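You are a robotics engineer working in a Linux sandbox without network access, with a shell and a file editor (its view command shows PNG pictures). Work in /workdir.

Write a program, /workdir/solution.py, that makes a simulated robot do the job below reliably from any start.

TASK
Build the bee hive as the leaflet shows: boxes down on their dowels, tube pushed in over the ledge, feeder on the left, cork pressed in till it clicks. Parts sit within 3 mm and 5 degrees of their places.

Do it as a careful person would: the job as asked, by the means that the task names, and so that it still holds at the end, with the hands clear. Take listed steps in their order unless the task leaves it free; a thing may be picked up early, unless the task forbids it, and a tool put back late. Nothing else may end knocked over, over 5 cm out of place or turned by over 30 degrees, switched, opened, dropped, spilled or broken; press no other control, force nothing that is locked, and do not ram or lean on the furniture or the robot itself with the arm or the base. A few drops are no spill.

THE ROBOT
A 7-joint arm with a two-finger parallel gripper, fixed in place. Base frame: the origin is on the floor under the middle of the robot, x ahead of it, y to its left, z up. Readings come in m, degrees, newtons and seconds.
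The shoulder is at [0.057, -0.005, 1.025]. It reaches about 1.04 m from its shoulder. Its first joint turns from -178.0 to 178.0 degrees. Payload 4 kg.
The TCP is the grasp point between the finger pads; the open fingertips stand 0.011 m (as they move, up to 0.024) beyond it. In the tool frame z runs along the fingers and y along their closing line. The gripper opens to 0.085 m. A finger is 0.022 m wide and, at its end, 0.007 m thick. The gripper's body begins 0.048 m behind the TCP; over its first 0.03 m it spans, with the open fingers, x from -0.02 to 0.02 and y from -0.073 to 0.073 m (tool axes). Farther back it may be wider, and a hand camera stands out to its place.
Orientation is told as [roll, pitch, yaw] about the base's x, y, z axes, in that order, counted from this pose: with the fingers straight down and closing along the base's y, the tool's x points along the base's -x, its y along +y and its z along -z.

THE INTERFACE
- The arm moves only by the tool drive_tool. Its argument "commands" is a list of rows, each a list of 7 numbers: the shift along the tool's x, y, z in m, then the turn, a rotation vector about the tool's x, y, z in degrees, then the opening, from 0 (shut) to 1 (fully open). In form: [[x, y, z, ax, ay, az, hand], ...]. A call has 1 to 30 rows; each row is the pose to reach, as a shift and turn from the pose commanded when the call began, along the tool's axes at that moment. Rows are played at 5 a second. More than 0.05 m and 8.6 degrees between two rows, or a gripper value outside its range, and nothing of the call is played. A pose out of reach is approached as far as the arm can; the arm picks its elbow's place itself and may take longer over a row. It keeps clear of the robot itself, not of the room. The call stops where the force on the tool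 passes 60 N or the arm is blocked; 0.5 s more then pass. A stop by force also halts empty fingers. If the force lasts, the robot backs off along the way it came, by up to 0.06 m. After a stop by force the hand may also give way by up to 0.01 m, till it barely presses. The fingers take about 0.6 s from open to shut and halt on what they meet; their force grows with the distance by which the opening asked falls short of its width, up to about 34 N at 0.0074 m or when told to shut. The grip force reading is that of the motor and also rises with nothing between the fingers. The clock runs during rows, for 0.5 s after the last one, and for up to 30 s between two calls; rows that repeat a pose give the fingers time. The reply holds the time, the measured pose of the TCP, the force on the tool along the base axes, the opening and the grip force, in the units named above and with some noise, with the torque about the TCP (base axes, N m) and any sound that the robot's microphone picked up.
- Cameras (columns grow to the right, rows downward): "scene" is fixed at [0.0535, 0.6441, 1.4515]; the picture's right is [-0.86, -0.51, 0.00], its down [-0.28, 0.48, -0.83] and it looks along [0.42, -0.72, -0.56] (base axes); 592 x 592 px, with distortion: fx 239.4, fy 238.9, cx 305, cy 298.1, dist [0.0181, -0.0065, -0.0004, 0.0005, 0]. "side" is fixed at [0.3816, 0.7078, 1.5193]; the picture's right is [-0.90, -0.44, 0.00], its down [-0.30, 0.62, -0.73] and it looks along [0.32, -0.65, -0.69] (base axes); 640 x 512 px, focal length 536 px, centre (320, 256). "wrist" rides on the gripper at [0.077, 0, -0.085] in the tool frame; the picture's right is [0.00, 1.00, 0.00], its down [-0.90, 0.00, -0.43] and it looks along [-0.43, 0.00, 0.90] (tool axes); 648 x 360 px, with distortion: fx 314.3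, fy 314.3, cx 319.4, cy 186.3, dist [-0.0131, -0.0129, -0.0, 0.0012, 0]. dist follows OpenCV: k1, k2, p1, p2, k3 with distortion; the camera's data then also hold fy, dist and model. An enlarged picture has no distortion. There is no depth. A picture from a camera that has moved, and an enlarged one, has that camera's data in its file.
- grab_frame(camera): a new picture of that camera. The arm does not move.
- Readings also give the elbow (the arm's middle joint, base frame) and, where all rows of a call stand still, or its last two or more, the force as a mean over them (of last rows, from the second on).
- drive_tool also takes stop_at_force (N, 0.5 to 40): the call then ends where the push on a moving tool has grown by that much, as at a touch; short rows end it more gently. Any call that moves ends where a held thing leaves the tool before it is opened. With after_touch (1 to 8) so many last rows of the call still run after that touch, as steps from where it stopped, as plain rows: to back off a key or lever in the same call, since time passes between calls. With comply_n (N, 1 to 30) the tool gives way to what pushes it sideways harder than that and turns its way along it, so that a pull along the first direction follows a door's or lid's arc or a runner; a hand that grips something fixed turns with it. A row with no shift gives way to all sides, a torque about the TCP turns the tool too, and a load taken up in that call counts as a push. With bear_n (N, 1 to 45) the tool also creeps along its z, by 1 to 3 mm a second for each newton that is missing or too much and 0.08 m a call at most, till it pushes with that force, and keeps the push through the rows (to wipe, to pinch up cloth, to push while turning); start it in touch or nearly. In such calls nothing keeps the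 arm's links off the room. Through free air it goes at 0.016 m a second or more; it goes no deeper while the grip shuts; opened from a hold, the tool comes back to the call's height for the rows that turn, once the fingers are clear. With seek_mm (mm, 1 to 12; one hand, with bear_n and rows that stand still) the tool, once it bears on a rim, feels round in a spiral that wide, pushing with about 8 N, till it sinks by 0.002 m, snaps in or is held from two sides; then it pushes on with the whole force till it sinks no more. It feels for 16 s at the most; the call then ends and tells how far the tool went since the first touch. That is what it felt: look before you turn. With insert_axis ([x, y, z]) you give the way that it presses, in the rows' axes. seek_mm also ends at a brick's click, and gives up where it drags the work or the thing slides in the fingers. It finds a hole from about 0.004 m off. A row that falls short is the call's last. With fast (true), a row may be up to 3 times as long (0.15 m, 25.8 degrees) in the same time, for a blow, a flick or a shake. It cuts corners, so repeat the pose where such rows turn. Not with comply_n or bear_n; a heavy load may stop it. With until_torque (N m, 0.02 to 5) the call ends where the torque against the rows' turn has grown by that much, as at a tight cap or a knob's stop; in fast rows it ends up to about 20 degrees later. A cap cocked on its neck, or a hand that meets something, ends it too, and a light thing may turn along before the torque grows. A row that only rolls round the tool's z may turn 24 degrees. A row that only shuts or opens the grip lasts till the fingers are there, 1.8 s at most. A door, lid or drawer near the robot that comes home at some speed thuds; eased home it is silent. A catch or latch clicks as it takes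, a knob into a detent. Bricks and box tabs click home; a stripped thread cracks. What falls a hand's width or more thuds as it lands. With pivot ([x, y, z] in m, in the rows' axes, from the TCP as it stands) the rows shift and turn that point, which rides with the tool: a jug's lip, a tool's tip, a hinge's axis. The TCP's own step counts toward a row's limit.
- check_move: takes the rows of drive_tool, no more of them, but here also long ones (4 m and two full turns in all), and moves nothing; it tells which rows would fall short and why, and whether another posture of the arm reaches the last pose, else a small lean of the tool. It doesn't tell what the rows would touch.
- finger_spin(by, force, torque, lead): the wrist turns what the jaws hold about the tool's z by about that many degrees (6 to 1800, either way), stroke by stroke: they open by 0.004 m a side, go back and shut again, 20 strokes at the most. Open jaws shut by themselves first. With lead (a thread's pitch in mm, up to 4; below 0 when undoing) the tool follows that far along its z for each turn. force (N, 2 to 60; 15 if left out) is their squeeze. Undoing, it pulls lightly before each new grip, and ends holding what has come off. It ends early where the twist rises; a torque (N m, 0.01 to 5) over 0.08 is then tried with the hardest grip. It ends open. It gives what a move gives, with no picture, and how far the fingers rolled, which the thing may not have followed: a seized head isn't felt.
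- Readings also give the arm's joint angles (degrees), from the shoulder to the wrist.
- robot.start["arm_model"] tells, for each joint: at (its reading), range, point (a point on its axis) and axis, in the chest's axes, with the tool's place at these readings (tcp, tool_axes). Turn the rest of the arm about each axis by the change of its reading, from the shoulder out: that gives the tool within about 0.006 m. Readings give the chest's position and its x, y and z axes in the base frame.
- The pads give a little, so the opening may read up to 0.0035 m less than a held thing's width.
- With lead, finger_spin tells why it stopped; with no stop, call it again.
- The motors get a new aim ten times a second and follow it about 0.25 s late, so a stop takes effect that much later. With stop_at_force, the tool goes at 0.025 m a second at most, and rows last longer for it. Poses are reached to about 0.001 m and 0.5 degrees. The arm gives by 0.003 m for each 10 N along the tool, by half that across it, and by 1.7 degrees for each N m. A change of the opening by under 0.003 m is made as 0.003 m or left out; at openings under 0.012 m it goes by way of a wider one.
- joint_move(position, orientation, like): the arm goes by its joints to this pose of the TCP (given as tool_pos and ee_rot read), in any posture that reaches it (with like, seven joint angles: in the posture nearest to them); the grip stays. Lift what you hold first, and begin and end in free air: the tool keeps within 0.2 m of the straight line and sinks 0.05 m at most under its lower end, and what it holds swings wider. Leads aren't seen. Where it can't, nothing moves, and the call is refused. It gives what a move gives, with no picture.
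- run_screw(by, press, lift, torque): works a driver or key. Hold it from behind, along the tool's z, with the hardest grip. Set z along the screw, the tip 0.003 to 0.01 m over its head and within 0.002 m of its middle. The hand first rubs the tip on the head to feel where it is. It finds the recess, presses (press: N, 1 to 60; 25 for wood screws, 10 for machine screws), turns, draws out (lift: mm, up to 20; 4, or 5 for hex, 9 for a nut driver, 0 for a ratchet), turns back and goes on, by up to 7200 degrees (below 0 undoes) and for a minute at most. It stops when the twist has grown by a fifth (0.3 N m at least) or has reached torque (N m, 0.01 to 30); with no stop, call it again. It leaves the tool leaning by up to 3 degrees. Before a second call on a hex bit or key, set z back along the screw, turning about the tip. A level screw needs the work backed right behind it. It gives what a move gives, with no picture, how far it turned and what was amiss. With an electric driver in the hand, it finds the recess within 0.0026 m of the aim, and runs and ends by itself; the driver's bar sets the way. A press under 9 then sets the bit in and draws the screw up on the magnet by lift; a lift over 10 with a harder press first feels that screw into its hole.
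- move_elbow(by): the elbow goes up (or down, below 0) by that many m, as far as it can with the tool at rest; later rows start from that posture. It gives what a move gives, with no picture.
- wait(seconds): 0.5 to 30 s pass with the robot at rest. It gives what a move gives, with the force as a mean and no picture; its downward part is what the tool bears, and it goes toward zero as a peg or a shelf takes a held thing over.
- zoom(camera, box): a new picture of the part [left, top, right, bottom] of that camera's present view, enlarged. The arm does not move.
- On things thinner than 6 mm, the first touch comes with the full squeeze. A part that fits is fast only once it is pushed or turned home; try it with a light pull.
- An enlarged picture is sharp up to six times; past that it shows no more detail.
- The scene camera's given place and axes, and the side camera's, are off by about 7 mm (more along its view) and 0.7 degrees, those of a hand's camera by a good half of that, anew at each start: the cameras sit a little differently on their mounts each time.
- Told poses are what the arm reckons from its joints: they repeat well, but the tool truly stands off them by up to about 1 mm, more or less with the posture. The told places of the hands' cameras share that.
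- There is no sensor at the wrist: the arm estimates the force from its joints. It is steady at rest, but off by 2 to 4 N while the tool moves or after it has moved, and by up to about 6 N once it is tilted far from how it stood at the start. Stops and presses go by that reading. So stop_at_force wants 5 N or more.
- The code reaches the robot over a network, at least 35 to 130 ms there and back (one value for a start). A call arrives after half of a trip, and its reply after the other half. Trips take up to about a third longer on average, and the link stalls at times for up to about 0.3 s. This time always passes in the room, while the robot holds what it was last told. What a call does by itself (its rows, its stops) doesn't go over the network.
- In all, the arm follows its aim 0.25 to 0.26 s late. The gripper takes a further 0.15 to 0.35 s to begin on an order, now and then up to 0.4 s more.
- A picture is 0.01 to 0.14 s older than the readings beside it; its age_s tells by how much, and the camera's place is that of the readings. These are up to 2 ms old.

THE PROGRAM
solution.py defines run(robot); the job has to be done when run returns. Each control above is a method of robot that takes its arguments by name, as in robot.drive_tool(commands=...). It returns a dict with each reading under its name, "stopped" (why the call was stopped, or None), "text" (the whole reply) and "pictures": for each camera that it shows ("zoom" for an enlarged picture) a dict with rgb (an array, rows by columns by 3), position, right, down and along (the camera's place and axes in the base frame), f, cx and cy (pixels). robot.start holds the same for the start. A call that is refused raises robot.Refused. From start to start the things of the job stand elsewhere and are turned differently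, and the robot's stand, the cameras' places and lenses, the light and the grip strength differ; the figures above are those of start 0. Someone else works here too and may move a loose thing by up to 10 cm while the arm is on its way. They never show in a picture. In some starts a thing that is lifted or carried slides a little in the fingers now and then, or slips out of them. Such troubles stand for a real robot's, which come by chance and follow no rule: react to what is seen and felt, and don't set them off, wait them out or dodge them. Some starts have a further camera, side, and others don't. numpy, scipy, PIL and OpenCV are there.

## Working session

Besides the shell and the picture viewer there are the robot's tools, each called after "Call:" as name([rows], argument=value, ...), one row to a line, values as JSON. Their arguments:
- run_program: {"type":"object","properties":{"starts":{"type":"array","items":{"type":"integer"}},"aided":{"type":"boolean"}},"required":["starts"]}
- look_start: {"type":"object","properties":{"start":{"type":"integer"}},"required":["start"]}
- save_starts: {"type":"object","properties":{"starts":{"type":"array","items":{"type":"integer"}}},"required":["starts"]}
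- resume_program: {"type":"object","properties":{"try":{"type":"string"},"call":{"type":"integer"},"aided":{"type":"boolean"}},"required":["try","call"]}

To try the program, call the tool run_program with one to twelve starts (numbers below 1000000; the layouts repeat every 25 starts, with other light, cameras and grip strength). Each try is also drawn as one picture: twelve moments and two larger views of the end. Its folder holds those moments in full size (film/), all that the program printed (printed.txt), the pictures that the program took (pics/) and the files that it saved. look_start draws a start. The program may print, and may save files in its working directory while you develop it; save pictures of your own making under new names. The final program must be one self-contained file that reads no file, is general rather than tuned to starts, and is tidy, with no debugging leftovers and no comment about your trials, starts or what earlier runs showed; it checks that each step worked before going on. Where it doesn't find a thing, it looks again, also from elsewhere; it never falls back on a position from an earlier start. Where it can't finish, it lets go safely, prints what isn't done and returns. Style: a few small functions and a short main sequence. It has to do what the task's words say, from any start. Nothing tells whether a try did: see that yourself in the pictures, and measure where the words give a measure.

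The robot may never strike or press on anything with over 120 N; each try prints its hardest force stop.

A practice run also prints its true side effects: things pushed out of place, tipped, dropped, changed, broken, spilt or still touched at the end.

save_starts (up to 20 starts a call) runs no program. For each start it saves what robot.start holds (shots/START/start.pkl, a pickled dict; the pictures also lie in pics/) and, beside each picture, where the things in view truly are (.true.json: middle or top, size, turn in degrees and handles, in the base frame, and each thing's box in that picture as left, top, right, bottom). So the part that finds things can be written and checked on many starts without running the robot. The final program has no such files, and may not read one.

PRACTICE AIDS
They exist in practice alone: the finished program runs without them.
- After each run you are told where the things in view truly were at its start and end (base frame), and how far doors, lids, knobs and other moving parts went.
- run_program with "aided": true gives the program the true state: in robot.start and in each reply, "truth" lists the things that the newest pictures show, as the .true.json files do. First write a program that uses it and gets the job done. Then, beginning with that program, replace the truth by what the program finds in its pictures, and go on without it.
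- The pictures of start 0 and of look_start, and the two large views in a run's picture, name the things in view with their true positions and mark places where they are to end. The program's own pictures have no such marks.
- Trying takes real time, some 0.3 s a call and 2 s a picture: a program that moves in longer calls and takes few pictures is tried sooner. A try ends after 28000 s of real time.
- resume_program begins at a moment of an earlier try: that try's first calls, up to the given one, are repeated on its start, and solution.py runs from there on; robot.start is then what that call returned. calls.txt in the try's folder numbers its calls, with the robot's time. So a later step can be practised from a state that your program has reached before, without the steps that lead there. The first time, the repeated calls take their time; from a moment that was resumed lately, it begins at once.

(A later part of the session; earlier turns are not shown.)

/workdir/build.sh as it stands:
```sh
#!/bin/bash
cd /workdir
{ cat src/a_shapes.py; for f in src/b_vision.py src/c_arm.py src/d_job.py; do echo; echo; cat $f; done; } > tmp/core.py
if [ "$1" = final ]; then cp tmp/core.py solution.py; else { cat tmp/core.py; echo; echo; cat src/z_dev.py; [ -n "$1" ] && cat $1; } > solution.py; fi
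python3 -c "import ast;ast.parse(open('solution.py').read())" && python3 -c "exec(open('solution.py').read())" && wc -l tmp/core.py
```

```bash
cd /workdir; cat src/d_job.py
```

```text
# ---------------------------------------------------------------- finding things

GOOD = 0.62                                 # share of a shape's edges that must agree with a picture
SAG = 8                                     # allowance for a load that slides down in the fingers
SIGHT = pose(77, 0, -85) @ pose(ry=-16)     # a ray of the camera that is well clear of the fingers
LOOKOUTS = [pose(*SHOULDER) @ pose(rz=side) @ pose(out, 0, 210) @ pose(rz=180) @ pose(ry=lean) @ DOWN
            for side, out, lean in ((0, 500, 35), (32, 500, 35), (-32, 500, 35), (15, 620, 30), (-15, 620, 30),
                                    (20, 400, 25), (-20, 400, 25), (52, 550, 30), (-52, 550, 30))]


def offset(part, A, B):
    """Distance and angle between two poses of a part."""
    turn = (angle(A[:3, 2], B[:3, 2]) if part.shape.turned
            else min(norm(numbers(inv(A) @ B @ pose(rz=a))[3:]) for a in part.spins))
    return norm(carry(A, part.shape.middle) - carry(B, part.shape.middle)), turn


class Bench:
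    """Knows where things are, and moves the hand among them."""

    def __init__(self, robot):
        self.robot, self.arm = robot, Arm(robot)
        self.floor, self.block, self.leaflet = make_fittings()
        self.parts = make_parts(self.floor)
        self.mount, self.grey, self.table, self.calibrated = pose(), None, 740, False
        self.load = self.grasp = None   # the part in the hand, and the tool's pose in that part

    def known(self):
        return [thing for thing in [self.floor, self.block, self.leaflet] + self.parts
                if thing.T is not None and thing is not self.load]

    def clear(self, T, cloud, margin, apart_from=()):
        P = carry(T, cloud)
        return P[:, 2].min() > self.table + min(margin, 2) and not any(
            thing.shape.holds(carry(inv(thing.T), P), margin).any()
            for thing in self.known() if thing not in apart_from)

    def room(self, T, cloud, margin, apart_from=()):
        """Whether the hand and the forearm are clear of things at a pose of the tool."""
        return self.clear(T, cloud, margin, apart_from) and self.clear(pose(), forearm_cloud(T), margin + 50)

    def travel(self, goal):
        """Goes up, over and down, no higher than needed; a load stays low for as long as it has room."""
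        arm, start = self.arm, self.arm.T
        cloud, pivot, lowest = hand_cloud(round(arm.width)), np.zeros(3), self.table + 170

        def free(T, margin):
            return self.room(T, cloud, margin) and carry(T, cloud)[:, 2].min() > self.table + min(margin, 10)
        if self.load:
            points = carry(inv(self.grasp), self.load.shape.points)
            cloud, pivot, lowest = np.vstack([cloud, points, points + SAG * UP]), points.mean(0), self.table
            level = line(start, pose(z=min(start[2, 3] - goal[2, 3], 0)) @ goal, 12, 5, pivot)
            level = list(takewhile(lambda T: strain(T) < np.inf and free(T, 10), level))
            start = next((T for T in level[:2:-1] if free(T, 40)), start)
        for z in max(lowest, min(start[2, 3], goal[2, 3])) + np.arange(0, 420, 10):
            stops = [start, raised(start, z), raised(goal, z), goal]
            if all(free(T, margin) for A, B, margin in zip(stops[1:], stops[2:], (10 if self.load else 18, 0))
                   for T in line(A, B, 12, 5, pivot)):
                for stop in stops:
                    if norm(numbers(inv(arm.T) @ stop)) > 4:
                        arm.move(stop, pivot=pivot)
                return arm.settle(goal)
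        raise Trouble("there is no free way")

    def shot(self, target=None, size=None):
        """A picture of all that the camera sees, or of so many mm round a target."""
        lens = self.robot.start["pictures"]["wrist"]
        whole = np.array(lens["rgb"].shape[1::-1])
        corner, span = 0 * whole, whole
        if target is not None:
            x, y, z = carry(inv(self.arm.T @ CAMERA @ self.mount), target)
            span = whole * np.clip(lens["f"] * size / z / whole[1], 1 / 6, 1)
            corner = np.clip(np.array([lens["cx"], lens["cy"]]) + lens["f"] * np.array([x, y]) / z - span / 2,
                             0, whole - span)
        box = np.r_[corner, corner + span].astype(int).tolist()
        data = self.robot.zoom(camera="wrist", box=box)["pictures"]["zoom"]
        self.grey = table_grey(data["rgb"]) if self.grey is None else self.grey
        hand = Shape(fingers(self.arm.width - 6)), self.arm.T     # narrower, so that the pads' edges are left out
        return Shot(data, self.mount, self.grey, [hand] + [(thing.shape, thing.T) for thing in self.known()])

    def face(self, part, distance, slant, side=0):
        """Brings the camera before a part, about so far off the vertical and turned about so far aside."""
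        ahead = pose(*part.centre) @ pose(rz=heading(part.centre - SHOULDER) + 180)
        options = []
        for turn, lean, back in product(around(150, 15), around(56, 7), (0, 60, 120)):
            T = ahead @ pose(rz=turn) @ pose(ry=lean) @ DOWN @ pose(z=-distance - back) @ inv(SIGHT)
            misfit = ((abs(lean) - slant) / 5) ** 2 + ((turn - side) / 30) ** 2 + back / 10
            options.append((strain(T, 720) + misfit, T))
        head = carry(part.T, part.shape.points[part.shape.points[:, 2] > part.shape.middle[2] + 2][::7])

        def hidden(T):
            return np.any([other.shape.hides(carry(inv(other.T), head), carry(inv(other.T) @ T, SIGHT[:3, 3]))
                           for other in self.known() if other is not part] + [np.zeros(len(head))], 0).mean()
        for most in (0.15, 0.5):
            choice = cheapest(options, lambda T: self.room(T, hand_cloud(OPEN), 25) and hidden(T) < most)
            if choice:
                self.travel(choice[1])
                self.arm.grip(OPEN)
                return self.shot(part.centre, 100 if part.small else 1.1 * part.span)
        raise Trouble("there is no free view of it")

    def scan(self, wanted):
        """Looks over the table, from one place after another, till the wanted things are found."""
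        for lookout in LOOKOUTS:
            if all(thing.T is not None for thing in wanted):
                return
            self.travel(lookout)
            self.arm.grip(OPEN)
            overview = self.shot()
            if self.leaflet.T is None:
                self.leaflet.T = find_leaflet(overview, self.leaflet, self.table)
            self.identify(overview, wanted if self.floor.T is None else wanted + [self.block])
        if any(thing.T is None for thing in wanted):
            raise Trouble("not found: " + ", ".join(thing.name for thing in wanted if thing.T is None))

    def identify(self, overview, wanted):
        """Takes a closer picture of each patch that may be a missing thing, and of such a thing's seat."""
        for small, colour in product((False, True), HUES):
            kind = [thing for thing in wanted if (thing.small, thing.colours[0]) == (small, colour)]
            places = patches(overview, kind[0], self.known(), self.table) if kind else []
            places += [carry(thing.goal, thing.shape.middle) for thing in kind
                       if thing.support and not thing.support.loose]
            for place in places:
                missing = [thing for thing in kind if thing.T is None]
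                if missing:
                    shot = self.shot(place, 120 if small else 1.4 * kind[0].span)
                    quality, T, thing = best((*self.examine(shot, thing, place), thing) for thing in missing)
                    if quality > (0.73 if thing.shape.turned else GOOD):
                        thing.T = T

    def examine(self, shot, part, place):
        """The best fit of a part in the direction of a place, on the table or on top of a known thing."""
        if part is self.floor:
            return recognise(shot, part, place, self.table, part.rests, (20, 20, 10, 0.5, 0.5, 10))
        tops = [(thing, solid, carry(thing.T, solid.high)[2]) for thing in self.known() if thing.T[2, 2] > 0.99
                for solid in thing.shape.solids if isinstance(solid, Block)]
        core, fits = part.shape.middle + 0.85 * (part.shape.points - part.shape.middle), []
        for thing, solid, level in [(None, None, self.table)] + tops:
            spot = place + (place - shot.eye) * (level + 20 - place[2]) / (place - shot.eye)[2]
            borne = not thing or solid.holds(carry(inv(thing.T), [*spot[:2], level]), part.span / 6)
            if borne and not any(other.shape.solids[0].holds(carry(inv(other.T), spot), -part.span / 12)
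                                 for other in self.known() if other is not part):
                fits.append(recognise(shot, part, spot, level, part.rests))
        return best(fit for fit in fits if fit[0] > 0 and self.clear(fit[1], core, -2, [part]))

    def calibrate(self):
        """Finds the floor board's place and the camera's seat on the hand from several views of the board."""
        floor, shots, guesses = self.floor, [], []
        floor.T = None
        self.arm.unfold()
        self.scan([floor])
        for slant, side in ((0, 0), (20, 90), (28, 135), (20, -90), (28, -135)):
            shots.append(self.face(floor, 290, slant, side))
            guess = sweep(shots[-1], floor.shape, [floor.T], grid(around(30, 3), around(30, 3), [0]), 3)
            guesses.append(best(refine(shots[-1], floor.shape, T, (20, 20, 20, 1, 1, 3)) for T in guess)[1])

        def poses(v):
            return [shot.T @ inv(shot.T @ pose(*v[:6]) @ pose(*slack)) @ floor.T @ pose(*v[6:12])
                    for shot, slack in zip(shots, v[12:].reshape(-1, 6))]
        sigma = np.r_[[4] * 3, [0.4] * 3, [30] * 3, 0.3, 0.3, 5, ([0.3] * 3 + [0.05] * 3) * len(shots)]
        v = adjust(shots, floor.shape, poses, sigma, (4, 3, 2, 1.2, 0.8), guesses)
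        self.mount, T = pose(*v[:6]), floor.T @ pose(*v[6:12])
        floor.T = pose(*T[:3, 3], rz=heading(T[:, 0]))
        self.table, self.calibrated = floor.T[2, 3] + floor.shape.bounds.low[2], True

    def locate(self, part, side=0):
        """Takes a close look at a part, in its seat or wherever it is."""
        self.scan(self.parts)
        shot = self.face(part, 260, 35 if part.small else 0, side)
        quality, T, seated = 0, None, offset(part, part.T, part.goal)[0] < 20
        if seated and part.small:
            depths = np.outer(np.arange(-1, part.depth + 2, 0.5), part.goal[:3, 2])
            quality, T = best(refine(shot, part.shape, T, (0.4, 0.4, 3, 0.1, 0.1, 0.1), T, NARROW)
                              for T in [part.goal] + sweep(shot, part.shape, [part.goal], depths, 1))
        if quality < GOOD:
            guesses = [part.T] + sweep(shot, part.shape, [part.T], grid(*[around(12, 1.5)] * 3), 1.5)
            quality, T = best(refine(shot, part.shape, T, LOOSE) for T in guesses)
        if quality < GOOD or not seated:
            penalty = 0.2 if part.small else 0.08
            quality, T = max((quality, T), self.examine(shot, part, part.centre),
                             key=lambda fit: fit[0] - penalty * (fit[1] is T))
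        if quality < GOOD:
            part.T = None
            raise Trouble("it is not where it was")
        part.T = facing(shot, part, T) if part.marks else T

    def check_neighbours(self, part):
        """Makes sure that the loose things round a part are where they were."""
        shot = self.shot()
        for other in self.known():
            rows = other.shape.seen_from(carry(inv(other.T), shot.eye))
            if (other.loose and 0 < norm(other.centre - part.centre) < (other.span + part.span) / 2 + 60
                    and len(shot.edges(other.shape, other.T)) > 0.4 * len(rows)):
                quality, T = refine(shot, other.shape, other.T, (2, 2, 0.5, 0.1, 0.1, 2))
                other.T = T if quality > 0.5 else None
        self.scan(self.parts)


# ---------------------------------------------------------------- handling

ROOM = 11               # by which the fingers are opened wider than a part
DETOUR = 20             # the cost of setting a part down on its way
EASY, HARD = 70, 170    # costs of a route from which on detours, and then skew grasps, are considered


def link(starts, ends):
    """The cheapest grasp that serves at both ends of a move: cost, grasp, and the two ways."""
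    return min(((grasp.cost + starts[grasp][0] + ends[grasp][0], grasp, starts[grasp], ends[grasp])
                for grasp in starts if grasp in ends), key=lambda route: route[0], default=(np.inf,))


class Builder(Bench):
    def __init__(self, robot):
        super().__init__(robot)
        self.spots = []                     # places on the table that big parts have left
        self.tried = []                     # poses in which the hand has reached for a part
        self.origin = self.girth = None     # where the part in the hand came from, and its width there

    def holds(self, part, T, grasps, rolls=(0,)):
        """For each grasp that can hold the part at a pose, the best way: cost, tool pose and spun part."""
        spins, ways = [T @ pose(rz=a) for a in part.spins], {}

        def allowed(tool, spun, margin, cloud):
            return (self.clear(tool, cloud, 1.5, [part])
                    and not part.shape.holds(carry(inv(spun) @ tool, cloud), 1.5).any()
                    and all(self.room(pose(z=up) @ tool @ pose(z=-back), cloud, margin, [part, part.support])
                            for up, back in ((0, 0), (0, 25), (0, 50), (70, 0), (70, 50), (140, 25))))
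        for grasp in grasps:
            options, cloud = [], hand_cloud(grasp.width + ROOM)
            for roll in rolls:
                rolled = grasp.tool @ pose(z=12, rx=roll) @ pose(z=-12)
                for spun in spins:
                    tool = pose(z=0.4 * abs(roll)) @ spun @ rolled
                    cost = strain(tool) + strain(pose(z=25) @ tool) + roll ** 2 / 2 + 4 * (roll != 0)
                    cost += 12 * sum(norm((T - tool)[:3] * [60, 60, 60, 1]) < 30 for T in self.tried)
                    options += [(cost, tool, spun, 9, cloud), (cost + 4, tool, spun, 3, cloud)]
            ways[grasp] = cheapest(options, allowed)
        return {grasp: way[:3] for grasp, way in ways.items() if way}

    def stops(self, part):
        """Poses on the table at which the part could be set down and taken anew."""
        spots = sorted(self.spots + [part.centre], key=lambda spot: norm(spot - part.centre))[:4]
        poses = [resting(part, rest, *spot[:2], self.table, yaw) for rest, spot in product(part.rests[:2], spots)
                 for yaw in ([0] if part.shape.turned and rest[2, 2] > 0.5 else range(0, 360, 45))]
        return [T for T in poses if self.clear(pose(z=3) @ T, part.shape.points, 25, [part])]

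    def plan(self, part):
        """A grasp, the way to take the part with it, and the way to set it down: in its place or at a stop."""
        across = [grasp for grasp in part.grasps if abs(grasp.tool[2, 1]) < 0.5]
        ends = {grasp: (cost + grasp.cost, spun, True)
                for grasp, (cost, _, spun) in self.holds(part, part.goal, across).items()}
        starts = self.holds(part, part.T, part.grasps)
        for T in self.stops(part):
            if link(starts, ends)[0] < EASY:
                break
            stop = self.holds(part, T, part.grasps)
            onward = DETOUR + link(stop, ends)[0] + norm(T[:3, 3] - part.centre) / 40
            ends.update({grasp: (cost + onward, spun, False) for grasp, (cost, _, spun) in stop.items()
                         if cost + onward < ends.get(grasp, [np.inf])[0]})
        if link(starts, ends)[0] > HARD:
            starts = self.holds(part, part.T, part.grasps, around(21, 3))
        cost, *route = link(starts, ends)
        if cost == np.inf:
            raise Trouble("there is no way to take it")
        return route

    def pick(self, part, grasp, tool, spun):
        arm = self.arm
        arm.grip(grasp.width + ROOM)
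        self.travel(tool @ pose(z=-50))
        quality, part.T = refine(self.shot(part.centre, 90 if part.small else 300), part.shape, spun,
                                 (4, 4, 0.3, 0.1, 0.1, 2))
        if quality < 0.5:
            raise Trouble("it has been moved")
        tool = part.T @ inv(spun) @ tool
        arm.move(tool, step=5, stop_at_force=10)
        arm.settle(tool)
        arm.grip(0)
        if not -4.5 < arm.width - grasp.width < 3:
            arm.grip(grasp.width + ROOM)
            raise Trouble("the fingers have missed it")
        self.load, self.grasp, self.origin, self.girth, part.presses = part, grasp.tool, part.T, grasp.width, 0
        if not part.small and part.centre[2] < self.table + 35:
            self.spots.append(part.centre)
        way = part.goal[:3, 2] if offset(part, part.T, part.goal)[0] < part.depth + 5 else UP
        arm.move(raised(pose(*30 * way) @ arm.T, 0), step=8)

    def check_hold(self):
        """Measures how the part sits in the fingers; it may have slid down, and a box may have turned."""
        part, arm = self.load, self.arm
        part.T = arm.T @ inv(self.grasp)
        if arm.width < self.girth - 5:
            raise Trouble("it has slipped out")
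        shot = self.shot(part.centre, 90 if part.small else 300)
        pads = arm.T @ pose(z=12, ry=heading(-arm.T[2, [2, 0]]))
        swing, aside, sigma = (0, 2, (1, 0.7, 4, 0.2, 0.3, 0.2)) if part.small else (24, 16, (5, 2, 5, 3, 5, 1))
        turns = [pads @ pose(ry=a) @ inv(pads) @ part.T for a in around(swing, 3)]
        guesses = sweep(shot, part.shape, turns, grid(around(aside, 1), [0], around(16, 1)) @ pads[:3, :3].T, 1)
        quality, T = refine(shot, part.shape, part.T, sigma, pads, NARROW)
        fits = [(quality + 0.05, T), refine(shot, part.shape, part.T, sigma, pads)]
        fits += [refine(shot, part.shape, T, sigma, pads, spans) for T, spans in product(guesses[:2], (WIDE, NARROW))]
        quality, T = best(fits)
        if quality < 0.5:
            raise Trouble("it can't be made out in the fingers")
        part.T, self.grasp = T, inv(T) @ arm.T

    def line_up(self, wanted):
        """Corrects the hand till the held part is at a pose; tells whether that has worked."""
        for _ in range(4):
            tool = wanted @ self.grasp
            if strain(tool, 734) == np.inf or not self.room(tool, hand_cloud(round(self.arm.width)), -1):
                return False
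            self.arm.settle(tool)
            self.check_hold()
            error = max(offset(self.load, self.load.T, wanted))
            if error < 0.8:
                break
        return error < 2

    def place(self, goal, way, depth, push):
        """Lines the held part up before its goal and moves it in against a way, till it bears."""
        arm = self.arm
        self.travel(pose(*way * (depth + 12 + SAG * way[2])) @ goal @ self.grasp)
        self.check_hold()
        aside = unit(np.cross(way, arm.T[:3, 1]))
        for shift in (0, 0, 2, -2):
            if not self.line_up(pose(*way * (depth + 5) + aside * shift) @ goal):
                break
            arm.creep(-way * (depth + 10 + push), push)
            if (arm.T @ inv(self.grasp) - goal)[:3, 3] @ way < max(depth / 2, 7):
                return self.let_go(way)
            arm.settle(pose(*way * depth) @ arm.T)
        for top in [part for part in self.parts if not part.small and not part.loose][-1:]:
            top.loose = True
        raise Trouble("it won't go in")

    def let_go(self, way):
        part, arm = self.load, self.arm
        part.T, self.load = arm.T @ inv(self.grasp), None
        arm.grip(self.girth + ROOM)
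        arm.move(raised(pose(*way * 40) @ arm.T, 0), step=10)

    def free_hand(self):
        """A part that is still in the hand goes back where it came from; one that has fallen counts as lost."""
        if self.load and self.arm.width < self.girth - 5:
            self.load.T, self.load = None, None
        if self.load:
            self.travel(pose(z=25) @ self.origin @ self.grasp)
            self.arm.creep(-45 * UP, 8)
            self.let_go(UP)

    def move_on(self, part):
        """Takes the part to its place, or to a stop from which it can be taken there."""
        self.check_neighbours(part)
        grasp, (_, tool, spun), (_, goal, final) = self.plan(part)
        self.tried.append(tool)
        self.pick(part, grasp, tool, spun)
        self.place(goal, *((goal[:3, 2], part.depth, part.push) if final else (UP, 0, 6)))

    def press(self, part):
        """Pushes a plug home with the shut fingers."""
        arm, way = self.arm, part.goal[:3, 2]
        end = part.T @ pose(z=part.shape.bounds.high[2] + 15)
        tools = [end @ pose(rz=a) @ pose(ry=slant) @ DOWN @ pose(z=5 - tips(0))
                 for a, slant in product(range(0, 360, 30), around(90, 6))]
        choice = cheapest([(strain(T), T) for T in tools],
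                          lambda T: self.room(pose(*-way * 15) @ T, hand_cloud(0), 3, [part]))
        if not choice:
            raise Trouble("there is no way to press it")
        arm.grip(0)
        self.travel(choice[1])
        force = 34 if part.clicks and not arm.heard_click else part.push
        arm.creep(-way * (20 + force), force)
        arm.move(choice[1], step=10)
        part.presses += 1

    def advance(self, part, side):
        """Takes a close look at a part, and does the next thing that it needs."""
        self.free_hand()
        self.locate(part, side)
        distance, turn = offset(part, part.T, part.goal)
        tolerance = 4 if part.presses else 1.5 if part.small else 3
        unlatched = part.clicks and not self.arm.heard_click and part.presses < 3
        if distance < tolerance and turn < 3.5 and not unlatched:
            part.loose = False
        elif part.small and distance < part.depth - 2 and turn < 7:
            self.press(part)
        else:
            self.move_on(part)

    def withdraw(self):
        """Sets down what may still be in the hand, and lifts the hand clear."""
        with suppress(Trouble, self.robot.Refused):
            self.free_hand()
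        with suppress(Trouble, self.robot.Refused):
            if self.load:
                self.arm.creep(-UP * (self.arm.T[2, 3] - self.table), 8)
                self.let_go(UP)
            self.travel(LOOKOUTS[0])


def run(robot):
    builder, setbacks = Builder(robot), 0
    for _ in range(70):
        part = next((part for part in builder.parts if part.loose), None)
        if part is None or setbacks > 7:
            break
        try:
            if not builder.calibrated:
                builder.calibrate()
            builder.advance(part, (0, 0, 60, -60)[setbacks % 4])
            setbacks = 0
        except (Trouble, robot.Refused) as trouble:
            print(f"{part.name}: {trouble}")
            setbacks += 1
    builder.withdraw()
    undone = [part.name for part in builder.parts if part.loose] + ["the cork's click"] * (not builder.arm.heard_click)
    print("Not done: " + ", ".join(undone) if undone else "The hive is built.")
```

```bash
cd /workdir; cat src/z_dev.py tmp/lg.sh tmp/sab.py tmp/ed.py; cat tmp/replay.py
```

```text
# ================================================================ development wrapper
import time as _time, pickle as _pickle, traceback as _tb, re as _re
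np.set_printoptions(suppress=True, precision=2, linewidth=170)
_S = dict(n=0, shot=None, bench=None, truth=None, calls=[], fits=[], t=0)
def _log(*a):
    with open('log.txt', 'a') as f: print('[%3d %5.0f]' % (len(_S['calls']), _S['t']), *a, file=f)
def _flush():
    shot, b = _S['shot'], _S['bench']
    if shot is None: return
    _S['shot'] = None
    im = np.uint8(np.clip(shot.rgb, 0, 255))[..., ::-1].copy()
    try:
        for th in b.known() + ([b.load] if b.load else []):
            rows = shot.edges(th.shape, th.T)
            for u in shot.pixels(carry(th.T, rows[:, :3])): cv2.circle(im, tuple(np.int32(u * 16)), 13, (255, 0, 255), -1, cv2.LINE_AA, 4)
    except Exception as e: _log('overlay', e)
    cv2.imwrite('v%03d_%s.jpg' % (_S['shotcall'], _S['why']), im)
class _Robot:
    def __init__(s, r): s._r = r; s.start = r.start; s.Refused = r.Refused
    def __getattr__(s, name):
        def call(**kw):
            _flush()
            r = getattr(s._r, name)(**kw)
            keep = {k: v for k, v in r.items() if k != 'pictures'}
            keep['pictures'] = {k: {a: b for a, b in v.items() if a != 'rgb'} for k, v in r.get('pictures', {}).items()}
            _S['calls'].append((name, kw, keep)); _S['t'] = r.get('time', _S['t'])
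            if r.get('truth'): _S['truth'] = r['truth']
            odd = [l for l in r['text'].split('\n') if not l.startswith(('chest', 'elbow', 'time', 'tool_pos', 'ee_rot', 'wrist_force', 'ft_torque', 'grip_width', 'gripper_force', 'joint', 'mean force'))]
            if name != 'zoom' and (r.get('stopped') or odd or kw.get('stop_at_force', 10) != 10 or 'bear_n' in kw):
                _log('   ', name, {k: v for k, v in kw.items() if k != 'commands'}, 'pos', r['tool_pos'], 'F', r['wrist_force'], 'M', r['ft_torque'], 'w', r['grip_width'], 'STOP' if r.get('stopped') else '', ' | '.join(odd).replace('the force on the tool changed by as much as was asked; the commanded pose now lies on the row\'s line, as far along', 'touch'))
            return r
        return call
def _truth(part):
    key = dict(nest='blue', brood='green', lower='yellow', upper='yellow', lid='red', entrance='bamboo', cork='cork', feeder='syrup').get(part.name.split()[0])
    ts = [t for t in _S['truth'] or [] if key and t['name'].startswith(key)]
    if not ts or part.T is None: return ''
    t = min(ts, key=lambda t: norm(np.array(t['centre']) * 1000 - part.centre))
    return 'err %s yawerr %.1f tilt %s' % (part.centre - np.array(t['centre']) * 1000, (heading(part.T[:, 0]) - 90 - t['yaw'] + 180) % 360 - 180, t['tilt'])
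def _wrap(cls, name, after):
    f = getattr(cls, name)
    def g(self, *a, **k):
        _S['fits'] = []; t0 = _time.process_time()
        try: r = f(self, *a, **k)
        except Trouble as e:
            _log(name, 'TROUBLE', e, 'fits', np.array(sorted(_S['fits'])[-4:])); raise
        _log(name, after(self, r, *a), 'fits', np.array(sorted(_S['fits'])[-3:]), 'cpu %.1f' % (_time.process_time() - t0))
        return r
    setattr(cls, name, g)
_refine = refine
def refine(*a, **k):
    r = _refine(*a, **k); _S['fits'].append(r[0]); return r
_recognise = recognise
def recognise(shot, part, place, *a, **k):
    r = _recognise(shot, part, place, *a, **k); _log('    recognise', part.name, place[:2].round(), 'level %.0f %.2f' % (a[0], r[0])); return r
_shot = Bench.shot
def _shot2(self, *a):
    s = _shot(self, *a); import sys
    _S.update(shot=s, bench=self, shotcall=len(_S['calls']), why=sys._getframe(1).f_code.co_name)
    _S.setdefault('shots', {})[len(_S['calls'])] = dict(mount=self.mount, grey=self.grey, tool=self.arm.T, width=self.arm.width, table=self.table, grasp=self.grasp, load=self.load and self.load.name, things={t.name: t.T for t in [self.floor, self.block, self.leaflet] + self.parts})
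    return s
Bench.shot = _shot2
def _st(T): return np.r_[T[:3, 3], stance(T)[3:]].round(0)
_wrap(Bench, 'calibrate', lambda s, r: ('mount', numbers(s.mount), 'floor', numbers(s.floor.T)))
_wrap(Bench, 'locate', lambda s, r, p, *a: '%s at %s off goal %s %s' % (p.name, numbers(p.T), numbers(inv(p.goal) @ p.T), _truth(p)))
_wrap(Bench, 'check_neighbours', lambda s, r, p: np.array(_S['fits']))
_wrap(Builder, 'plan', lambda s, r, p: '%s final %s grasp %.0f w%d pick %.1f %s place %.1f %s' % (p.name, r[2][2], r[0].cost, r[0].width, r[1][0], _st(r[1][1]), r[2][0], _st(r[2][1] @ r[0].tool)))
_wrap(Builder, 'pick', lambda s, r, p, *a: 'width %.1f' % s.arm.width)
_ch = Builder.check_hold
def _ch2(self, *a):
    _S['g0'] = self.grasp; return _ch(self, *a)
Builder.check_hold = _ch2
_wrap(Builder, 'check_hold', lambda s, r: 'change %s off goal %s w %.1f %s' % (numbers(pose(z=-12) @ inv(s.grasp) @ _S['g0'] @ pose(z=12)), numbers(inv(s.load.goal) @ s.load.T), s.arm.width, _truth(s.load)))
_run = run
def run(robot):
    try: _run(_Robot(robot))
    except Exception: _log(_tb.format_exc()); print(_tb.format_exc()[-700:])
    _flush()
    _pickle.dump(dict(calls=_S['calls'], shots=_S.get('shots')), open('calls.pkl', 'wb'))
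    b = _S['bench']; print('built', sum(not p.loose for p in b.parts), 'calls', len(_S['calls']), 'time', _S['t'], 'cpu %.0f' % _time.process_time())
#!/bin/bash
# usage: lg.sh run [from] [to]
awk -v a=${2:-0} -v b=${3:-9999} '{n=substr($0,2,3)+0; if (n>=a && n<=b) print}' runs/$1/log.txt | sed -E 's/ +/ /g; s/\[ /[/g; s/ cpu [0-9.]+//; s/fits \[.* ([0-9.]+) ?\]$/q \1/' | cut -c1-${W:-210}

# ---- practice only: let go of parts near the hive, to exercise the recovery
_rng = np.random.default_rng()
_play = Arm.play
_SAB = {}
def _play2(self, poses, **o):
    b = _S['bench']
    if b is not None and b.load is not None and not o:
        p = b.load
        if p.name not in _SAB: _SAB[p.name] = _rng.uniform(0, 300 if not p.small else 200) if _rng.random() < PROB.get(p.name, 0) else -1
        for i, T in enumerate(poses):
            d = (T @ inv(b.grasp) - p.goal)[:3, 3]
            if norm(d[:2]) + max(0, 20 - d[2]) < _SAB[p.name]:
                _SAB[p.name] = -1
                _play(self, poses[:i + 1])
                self.grip(min(b.girth + 8, 85)); self.grip(0)
                r = self.robot.zoom(camera='scene', box=[0, 0, 592, 592])
                key = dict(nest='blue', brood='green', lower='yellow', upper='yellow', lid='red', entrance='bamboo', cork='cork', feeder='syrup')[p.name.split()[0]]
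                F = b.floor.T[:3, 3]
                _log('DROP', p.name, 'at', d.round(), '->', [((np.array(t['centre']) * 1000 - F).round(), t['tilt']) for t in r.get('truth') or [] if t['name'].startswith(key)])
                raise Trouble('dropped on purpose')
    return _play(self, poses, **o)
Arm.play = _play2
def sub(path, old, new):
    s=open(path).read(); assert s.count(old)==1,(path,old,s.count(old)); open(path,'w').write(s.replace(old,new))
def between(path, a, b, new):
    s=open(path).read(); i=s.index(a); j=s.index(b,i) if b else len(s); open(path,'w').write(s[:i]+new+s[j:])
A,B,C,D,Z='src/a_shapes.py','src/b_vision.py','src/c_arm.py','src/d_job.py','src/z_dev.py'
import sys, pickle, glob, time
exec(open('/workdir/tmp/core.py').read())
np.set_printoptions(suppress=True, precision=2, linewidth=170)
class Run:
    def __init__(s, d):
        s.d = d; x = pickle.load(open(d + '/calls.pkl', 'rb')); s.calls, s.shots = x['calls'], x['shots']
        s.files = dict(zip([i + 1 for i, c in enumerate(s.calls) if c[0] == "zoom"], sorted(glob.glob(d + '/pics/*_zoom.png'))))
    def get(s, i):
        m = s.shots[i]; things = list(make_fittings()); things += make_parts(things[0])
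        for t in things: t.T = m['things'].get(t.name)
        data = dict(s.calls[i - 1][2]['pictures']['zoom'], rgb=cv2.imread(s.files[i])[..., ::-1])
        screens = [(Shape(fingers(m['width'] - 6)), m['tool'])] + [(t.shape, t.T) for t in things if t.T is not None and t.name != m['load']]
        return Shot(data, m['mount'], m['grey'], screens), {t.name: t for t in things}, m
    def truth(s, i): return s.calls[i - 1][2].get('truth')
def draw(shot, items, gain=1):
    im = np.uint8(np.clip(shot.rgb * gain, 0, 255))[..., ::-1].copy()
    for shape, T in items:
        for u in shot.pixels(carry(T, shot.edges(shape, T)[:, :3])): cv2.circle(im, tuple(np.int32(u * 16)), 13, (255, 0, 255), -1, cv2.LINE_AA, 4)
    return im
def mont(ims, cols=2, name='/workdir/tmp/a.png'):
    ims = ims + [0 * ims[0]] * (-len(ims) % cols)
    cv2.imwrite(name, np.vstack([np.hstack(ims[i:i + cols]) for i in range(0, len(ims), cols)]))
```

```bash
cd /workdir; ./build.sh final; tail -5 solution.py; W=230 tmp/lg.sh 021_start56 440 | grep -v -e check_neigh | head -120; ls runs/021_start56 | tr '\n' ' '
```

```text
1047 tmp/core.py
            print(f"{part.name}: {trouble}")
            setbacks += 1
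    builder.withdraw()
    undone = [part.name for part in builder.parts if part.loose] + ["the cork's click"] * (not builder.arm.heard_click)
    print("Not done: " + ", ".join(undone) if undone else "The hive is built.")
[441 929] recognise feeder [499. 506.] level 740 0.80
[441 929] locate feeder at [502.9 501.36 738.54 -0.97 -0.63 -0.03] off goal [-64.44 427.86 -204.33 -0.83 -0.8 -0.15] err [-1.42 -1.14 -1.47] yawerr 86.0 tilt 0 q 0.92
[442 929] plan feeder final True grasp 0 w34 pick 0.0 [502. 502. 788. -1. -1. 225.] place 0.1 [569. 74. 993. -0. 0. 255.] fits []
[451 948] pick width 33.6 fits [0.62]
[454 955] drive_tool {} pos [0.5462, 0.2161, 0.9987] F [0.9, 1.0, -2.8] M [-0.19, 0.28, -0.02] w 0.0424 heard: thud
[456 957] DROP feeder at [-22. 142. 5.] -> [(array([22., 164., -13.]), 92)]
[461 962] recognise feeder [602. 197.] level 740 0.62
[461 962] recognise feeder [592. 125.] level 959 0.34
[462 962] recognise feeder [941. 155.] level 740 0.28
[463 962] recognise feeder [398. -613.] level 740 0.40
[464 962] recognise feeder [494. 41.] level 740 0.00
[464 962] recognise feeder [498. 39.] level 770 0.00
[464 962] recognise feeder [495. 40.] level 750 0.00
[464 962] recognise feeder [498. 39.] level 769 0.00
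[464 962] recognise feeder [505. 36.] level 820 0.00
[464 962] recognise feeder [521. 28.] level 940 0.39
[464 962] recognise feeder [524. 26.] level 959 0.31
[464 962] recognise feeder [526. 25.] level 978 0.32
[465 962] recognise feeder [566. 3.] level 750 0.00
[465 962] recognise feeder [569. 2.] level 959 0.31
[466 962] recognise feeder [566. 115.] level 740 0.00
[466 962] recognise feeder [566. 109.] level 770 0.00
[466 962] recognise feeder [566. 113.] level 750 0.00
[466 962] recognise feeder [569. 77.] level 940 0.48
[466 962] recognise feeder [569. 73.] level 959 0.85
[469 991] recognise feeder [711. 76.] level 740 0.00
[469 991] recognise feeder [644. 68.] level 870 0.00
[469 991] recognise feeder [609. 64.] level 940 0.47
[469 991] recognise feeder [599. 63.] level 959 0.36
[469 991] locate TROUBLE it is not where it was q 0.97
[473 999] recognise feeder [602. 197.] level 740 0.65
[473 999] recognise feeder [592. 125.] level 959 0.37
[474 999] recognise feeder [932. 155.] level 740 0.30
[475 999] recognise feeder [401. -610.] level 740 0.36
[476 999] recognise feeder [494. 41.] level 740 0.00
[476 999] recognise feeder [498. 39.] level 770 0.00
[476 999] recognise feeder [495. 40.] level 750 0.00
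[476 999] recognise feeder [498. 39.] level 769 0.00
[476 999] recognise feeder [505. 36.] level 820 0.35
[476 999] recognise feeder [521. 28.] level 940 0.34
[476 999] recognise feeder [524. 26.] level 959 0.29
[476 999] recognise feeder [526. 25.] level 978 0.34
[477 999] recognise feeder [566. 3.] level 750 0.00
[477 999] recognise feeder [569. 2.] level 959 0.46
[478 999] recognise feeder [566. 115.] level 740 0.00
[478 999] recognise feeder [566. 109.] level 770 0.00
[478 999] recognise feeder [566. 113.] level 750 0.00
[478 999] recognise feeder [569. 77.] level 940 0.45
[478 999] recognise feeder [569. 73.] level 959 0.85
[481 1029] recognise feeder [642. -122.] level 740 0.00
[481 1029] recognise feeder [608. -36.] level 870 0.00
[481 1029] recognise feeder [589. 9.] level 940 0.55
[481 1029] recognise feeder [584. 22.] level 959 0.40
[481 1029] recognise feeder [580. 34.] level 978 0.33
[481 1029] locate TROUBLE it is not where it was q 0.97
[485 1041] recognise feeder [602. 197.] level 740 0.70
[485 1041] recognise feeder [592. 125.] level 959 0.35
[486 1041] recognise feeder [941. 155.] level 740 0.31
[487 1041] recognise feeder [401. -613.] level 740 0.39
[488 1041] recognise feeder [494. 41.] level 740 0.00
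[488 1041] recognise feeder [498. 39.] level 770 0.00
[488 1041] recognise feeder [495. 40.] level 750 0.00
[488 1041] recognise feeder [498. 39.] level 769 0.00
[488 1041] recognise feeder [505. 36.] level 820 0.00
[488 1041] recognise feeder [521. 27.] level 940 0.37
[488 1041] recognise feeder [524. 26.] level 959 0.28
[488 1041] recognise feeder [526. 25.] level 978 0.31
[489 1041] recognise feeder [566. 3.] level 750 0.00
[489 1041] recognise feeder [569. 2.] level 959 0.37
[490 1041] recognise feeder [565. 115.] level 740 0.00
[490 1041] recognise feeder [566. 109.] level 770 0.00
[490 1041] recognise feeder [566. 113.] level 750 0.00
[490 1041] recognise feeder [569. 77.] level 940 0.43
[490 1041] recognise feeder [569. 73.] level 959 0.85
[493 1071] recognise feeder [597. 257.] level 740 0.50
[493 1071] recognise feeder [577. 115.] level 940 0.52
[493 1071] recognise feeder [575. 101.] level 959 0.23
[493 1071] locate TROUBLE it is not where it was q 0.97
[497 1082] recognise feeder [602. 197.] level 740 0.72
[497 1082] recognise feeder [592. 124.] level 959 0.36
[498 1082] recognise feeder [929. 155.] level 740 0.32
[499 1082] recognise feeder [401. -610.] level 740 0.41
[500 1082] recognise feeder [494. 41.] level 740 0.00
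[500 1082] recognise feeder [498. 39.] level 770 0.00
[500 1082] recognise feeder [495. 40.] level 750 0.00
[500 1082] recognise feeder [498. 39.] level 769 0.00
[500 1082] recognise feeder [505. 35.] level 820 0.00
[500 1082] recognise feeder [521. 27.] level 940 0.42
[500 1082] recognise feeder [524. 26.] level 959 0.30
[500 1082] recognise feeder [526. 24.] level 978 0.32
[501 1082] recognise feeder [566. 4.] level 750 0.00
[501 1082] recognise feeder [569. 2.] level 959 0.44
[502 1082] recognise feeder [566. 116.] level 740 0.00
[502 1082] recognise feeder [566. 110.] level 770 0.00
[502 1082] recognise feeder [566. 114.] level 750 0.00
[502 1082] recognise feeder [569. 77.] level 940 0.48
[502 1082] recognise feeder [569. 73.] level 959 0.85
[505 1108] recognise feeder [711. 76.] level 740 0.00
[505 1108] recognise feeder [644. 68.] level 870 0.00
[505 1108] recognise feeder [609. 64.] level 940 0.49
[505 1108] recognise feeder [598. 63.] level 959 0.35
[505 1108] locate TROUBLE it is not where it was q 0.97
[509 1116] recognise feeder [602. 197.] level 740 0.65
[509 1116] recognise feeder [592. 125.] level 959 0.36
[510 1116] recognise feeder [935. 152.] level 740 0.31
[511 1116] recognise feeder [398. -613.] level 740 0.40
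[512 1116] recognise feeder [494. 41.] level 740 0.00
[512 1116] recognise feeder [498. 39.] level 770 0.00
[512 1116] recognise feeder [495. 40.] level 750 0.00
[512 1116] recognise feeder [498. 39.] level 769 0.00
[512 1116] recognise feeder [505. 36.] level 820 0.00
[512 1116] recognise feeder [521. 27.] level 940 0.43
[512 1116] recognise feeder [524. 26.] level 959 0.27
[512 1116] recognise feeder [526. 25.] level 978 0.31
[513 1116] recognise feeder [566. 3.] level 750 0.00
[513 1116] recognise feeder [569. 2.] level 959 0.39
[514 1116] recognise feeder [566. 115.] level 740 0.00
[514 1116] recognise feeder [566. 109.] level 770 0.00
[514 1116] recognise feeder [566. 113.] level 750 0.00
[514 1116] recognise feeder [569. 77.] level 940 0.46
calls.pkl calls.txt film film.png log.txt pics printed.txt solution.py v004_scan.jpg v005_identify.jpg v006_identify.jpg v009_face.jpg v012_face.jpg v015_face.jpg v019_face.jpg v022_face.jpg v025_scan.jpg v026_identify.jpg v027_identify.jpg v028_identify.jpg v029_identify.jpg v030_identify.jpg v031_identify.jpg v032_identify.jpg v033_identify.jpg v034_identify.jpg v035_identify.jpg v036_identify.jpg v039_scan.jpg v040_identify.jpg v043_face.jpg v044_check_neighbours.jpg v049_pick.jpg v063_scan.jpg v064_identify.jpg v067_face.jpg v068_check_neighbours.jpg v073_pick.jpg v080_check_hold.jpg v082_check_hold.jpg v090_face.jpg v093_face.jpg v094_check_neighbours.jpg v099_pick.jpg v109_check_hold.jpg v111_check_hold.jpg v119_face.jpg v122_face.jpg v123_check_neighbours.jpg v128_pick.jpg v133_face.jpg v136_scan.jpg v137_identify.jpg v140_face.jpg v141_check_neighbours.jpg v146_pick.jpg v154_check_hold.jpg v156_check_hold.jpg v158_check_hold.jpg v165_face.jpg v168_face.jpg v169_check_neighbours.jpg v174_pick.jpg v194_face.jpg v195_check_neighbours.jpg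 v200_pick.jpg v208_check_hold.jpg v210_check_hold.jpg v217_face.jpg v220_face.jpg v221_check_neighbours.jpg v226_pick.jpg v246_face.jpg v247_check_neighbours.jpg v252_pick.jpg v260_check_hold.jpg v262_check_hold.jpg v269_face.jpg v272_face.jpg v273_check_neighbours.jpg v278_pick.jpg v287_check_hold.jpg v289_check_hold.jpg v296_face.jpg v299_face.jpg v300_check_neighbours.jpg v305_pick.jpg v319_scan.jpg v320_identify.jpg v321_identify.jpg v322_identify.jpg v323_identify.jpg v324_identify.jpg v327_scan.jpg v328_identify.jpg v331_face.jpg v332_check_neighbours.jpg v337_pick.jpg v345_check_hold.jpg v347_check_hold.jpg v355_face.jpg v356_check_neighbours.jpg v361_pick.jpg v369_check_hold.jpg v371_check_hold.jpg v379_face.jpg v380_check_neighbours.jpg v385_pick.jpg v393_check_hold.jpg v395_check_hold.jpg v403_face.jpg v404_check_neighbours.jpg v409_pick.jpg v418_check_hold.jpg v420_check_hold.jpg v427_face.jpg v438_face.jpg v441_face.jpg v442_check_neighbours.jpg v447_pick.jpg v460_scan.jpg v461_identify.jpg v462_identify.jpg v463_identify.jpg v464_identify.jpg v465_identify.jpg v466_identify.jpg v469_face.jpg v472_scan.jpg v473_identify.jpg v474_identify.jpg v475_identify.jpg v476_identify.jpg v477_identify.jpg v478_identify.jpg v481_face.jpg v484_scan.jpg v485_identify.jpg v486_identify.jpg v487_identify.jpg v488_identify.jpg v489_identify.jpg v490_identify.jpg v493_face.jpg v496_scan.jpg v497_identify.jpg v498_identify.jpg v499_identify.jpg v500_identify.jpg v501_identify.jpg v502_identify.jpg v505_face.jpg v508_scan.jpg v509_identify.jpg v510_identify.jpg v511_identify.jpg v512_identify.jpg v513_identify.jpg v514_identify.jpg v517_face.jpg v520_scan.jpg v521_identify.jpg v524_face.jpg v525_check_neighbours.jpg v530_face.jpg v531_check_neighbours.jpg 
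```

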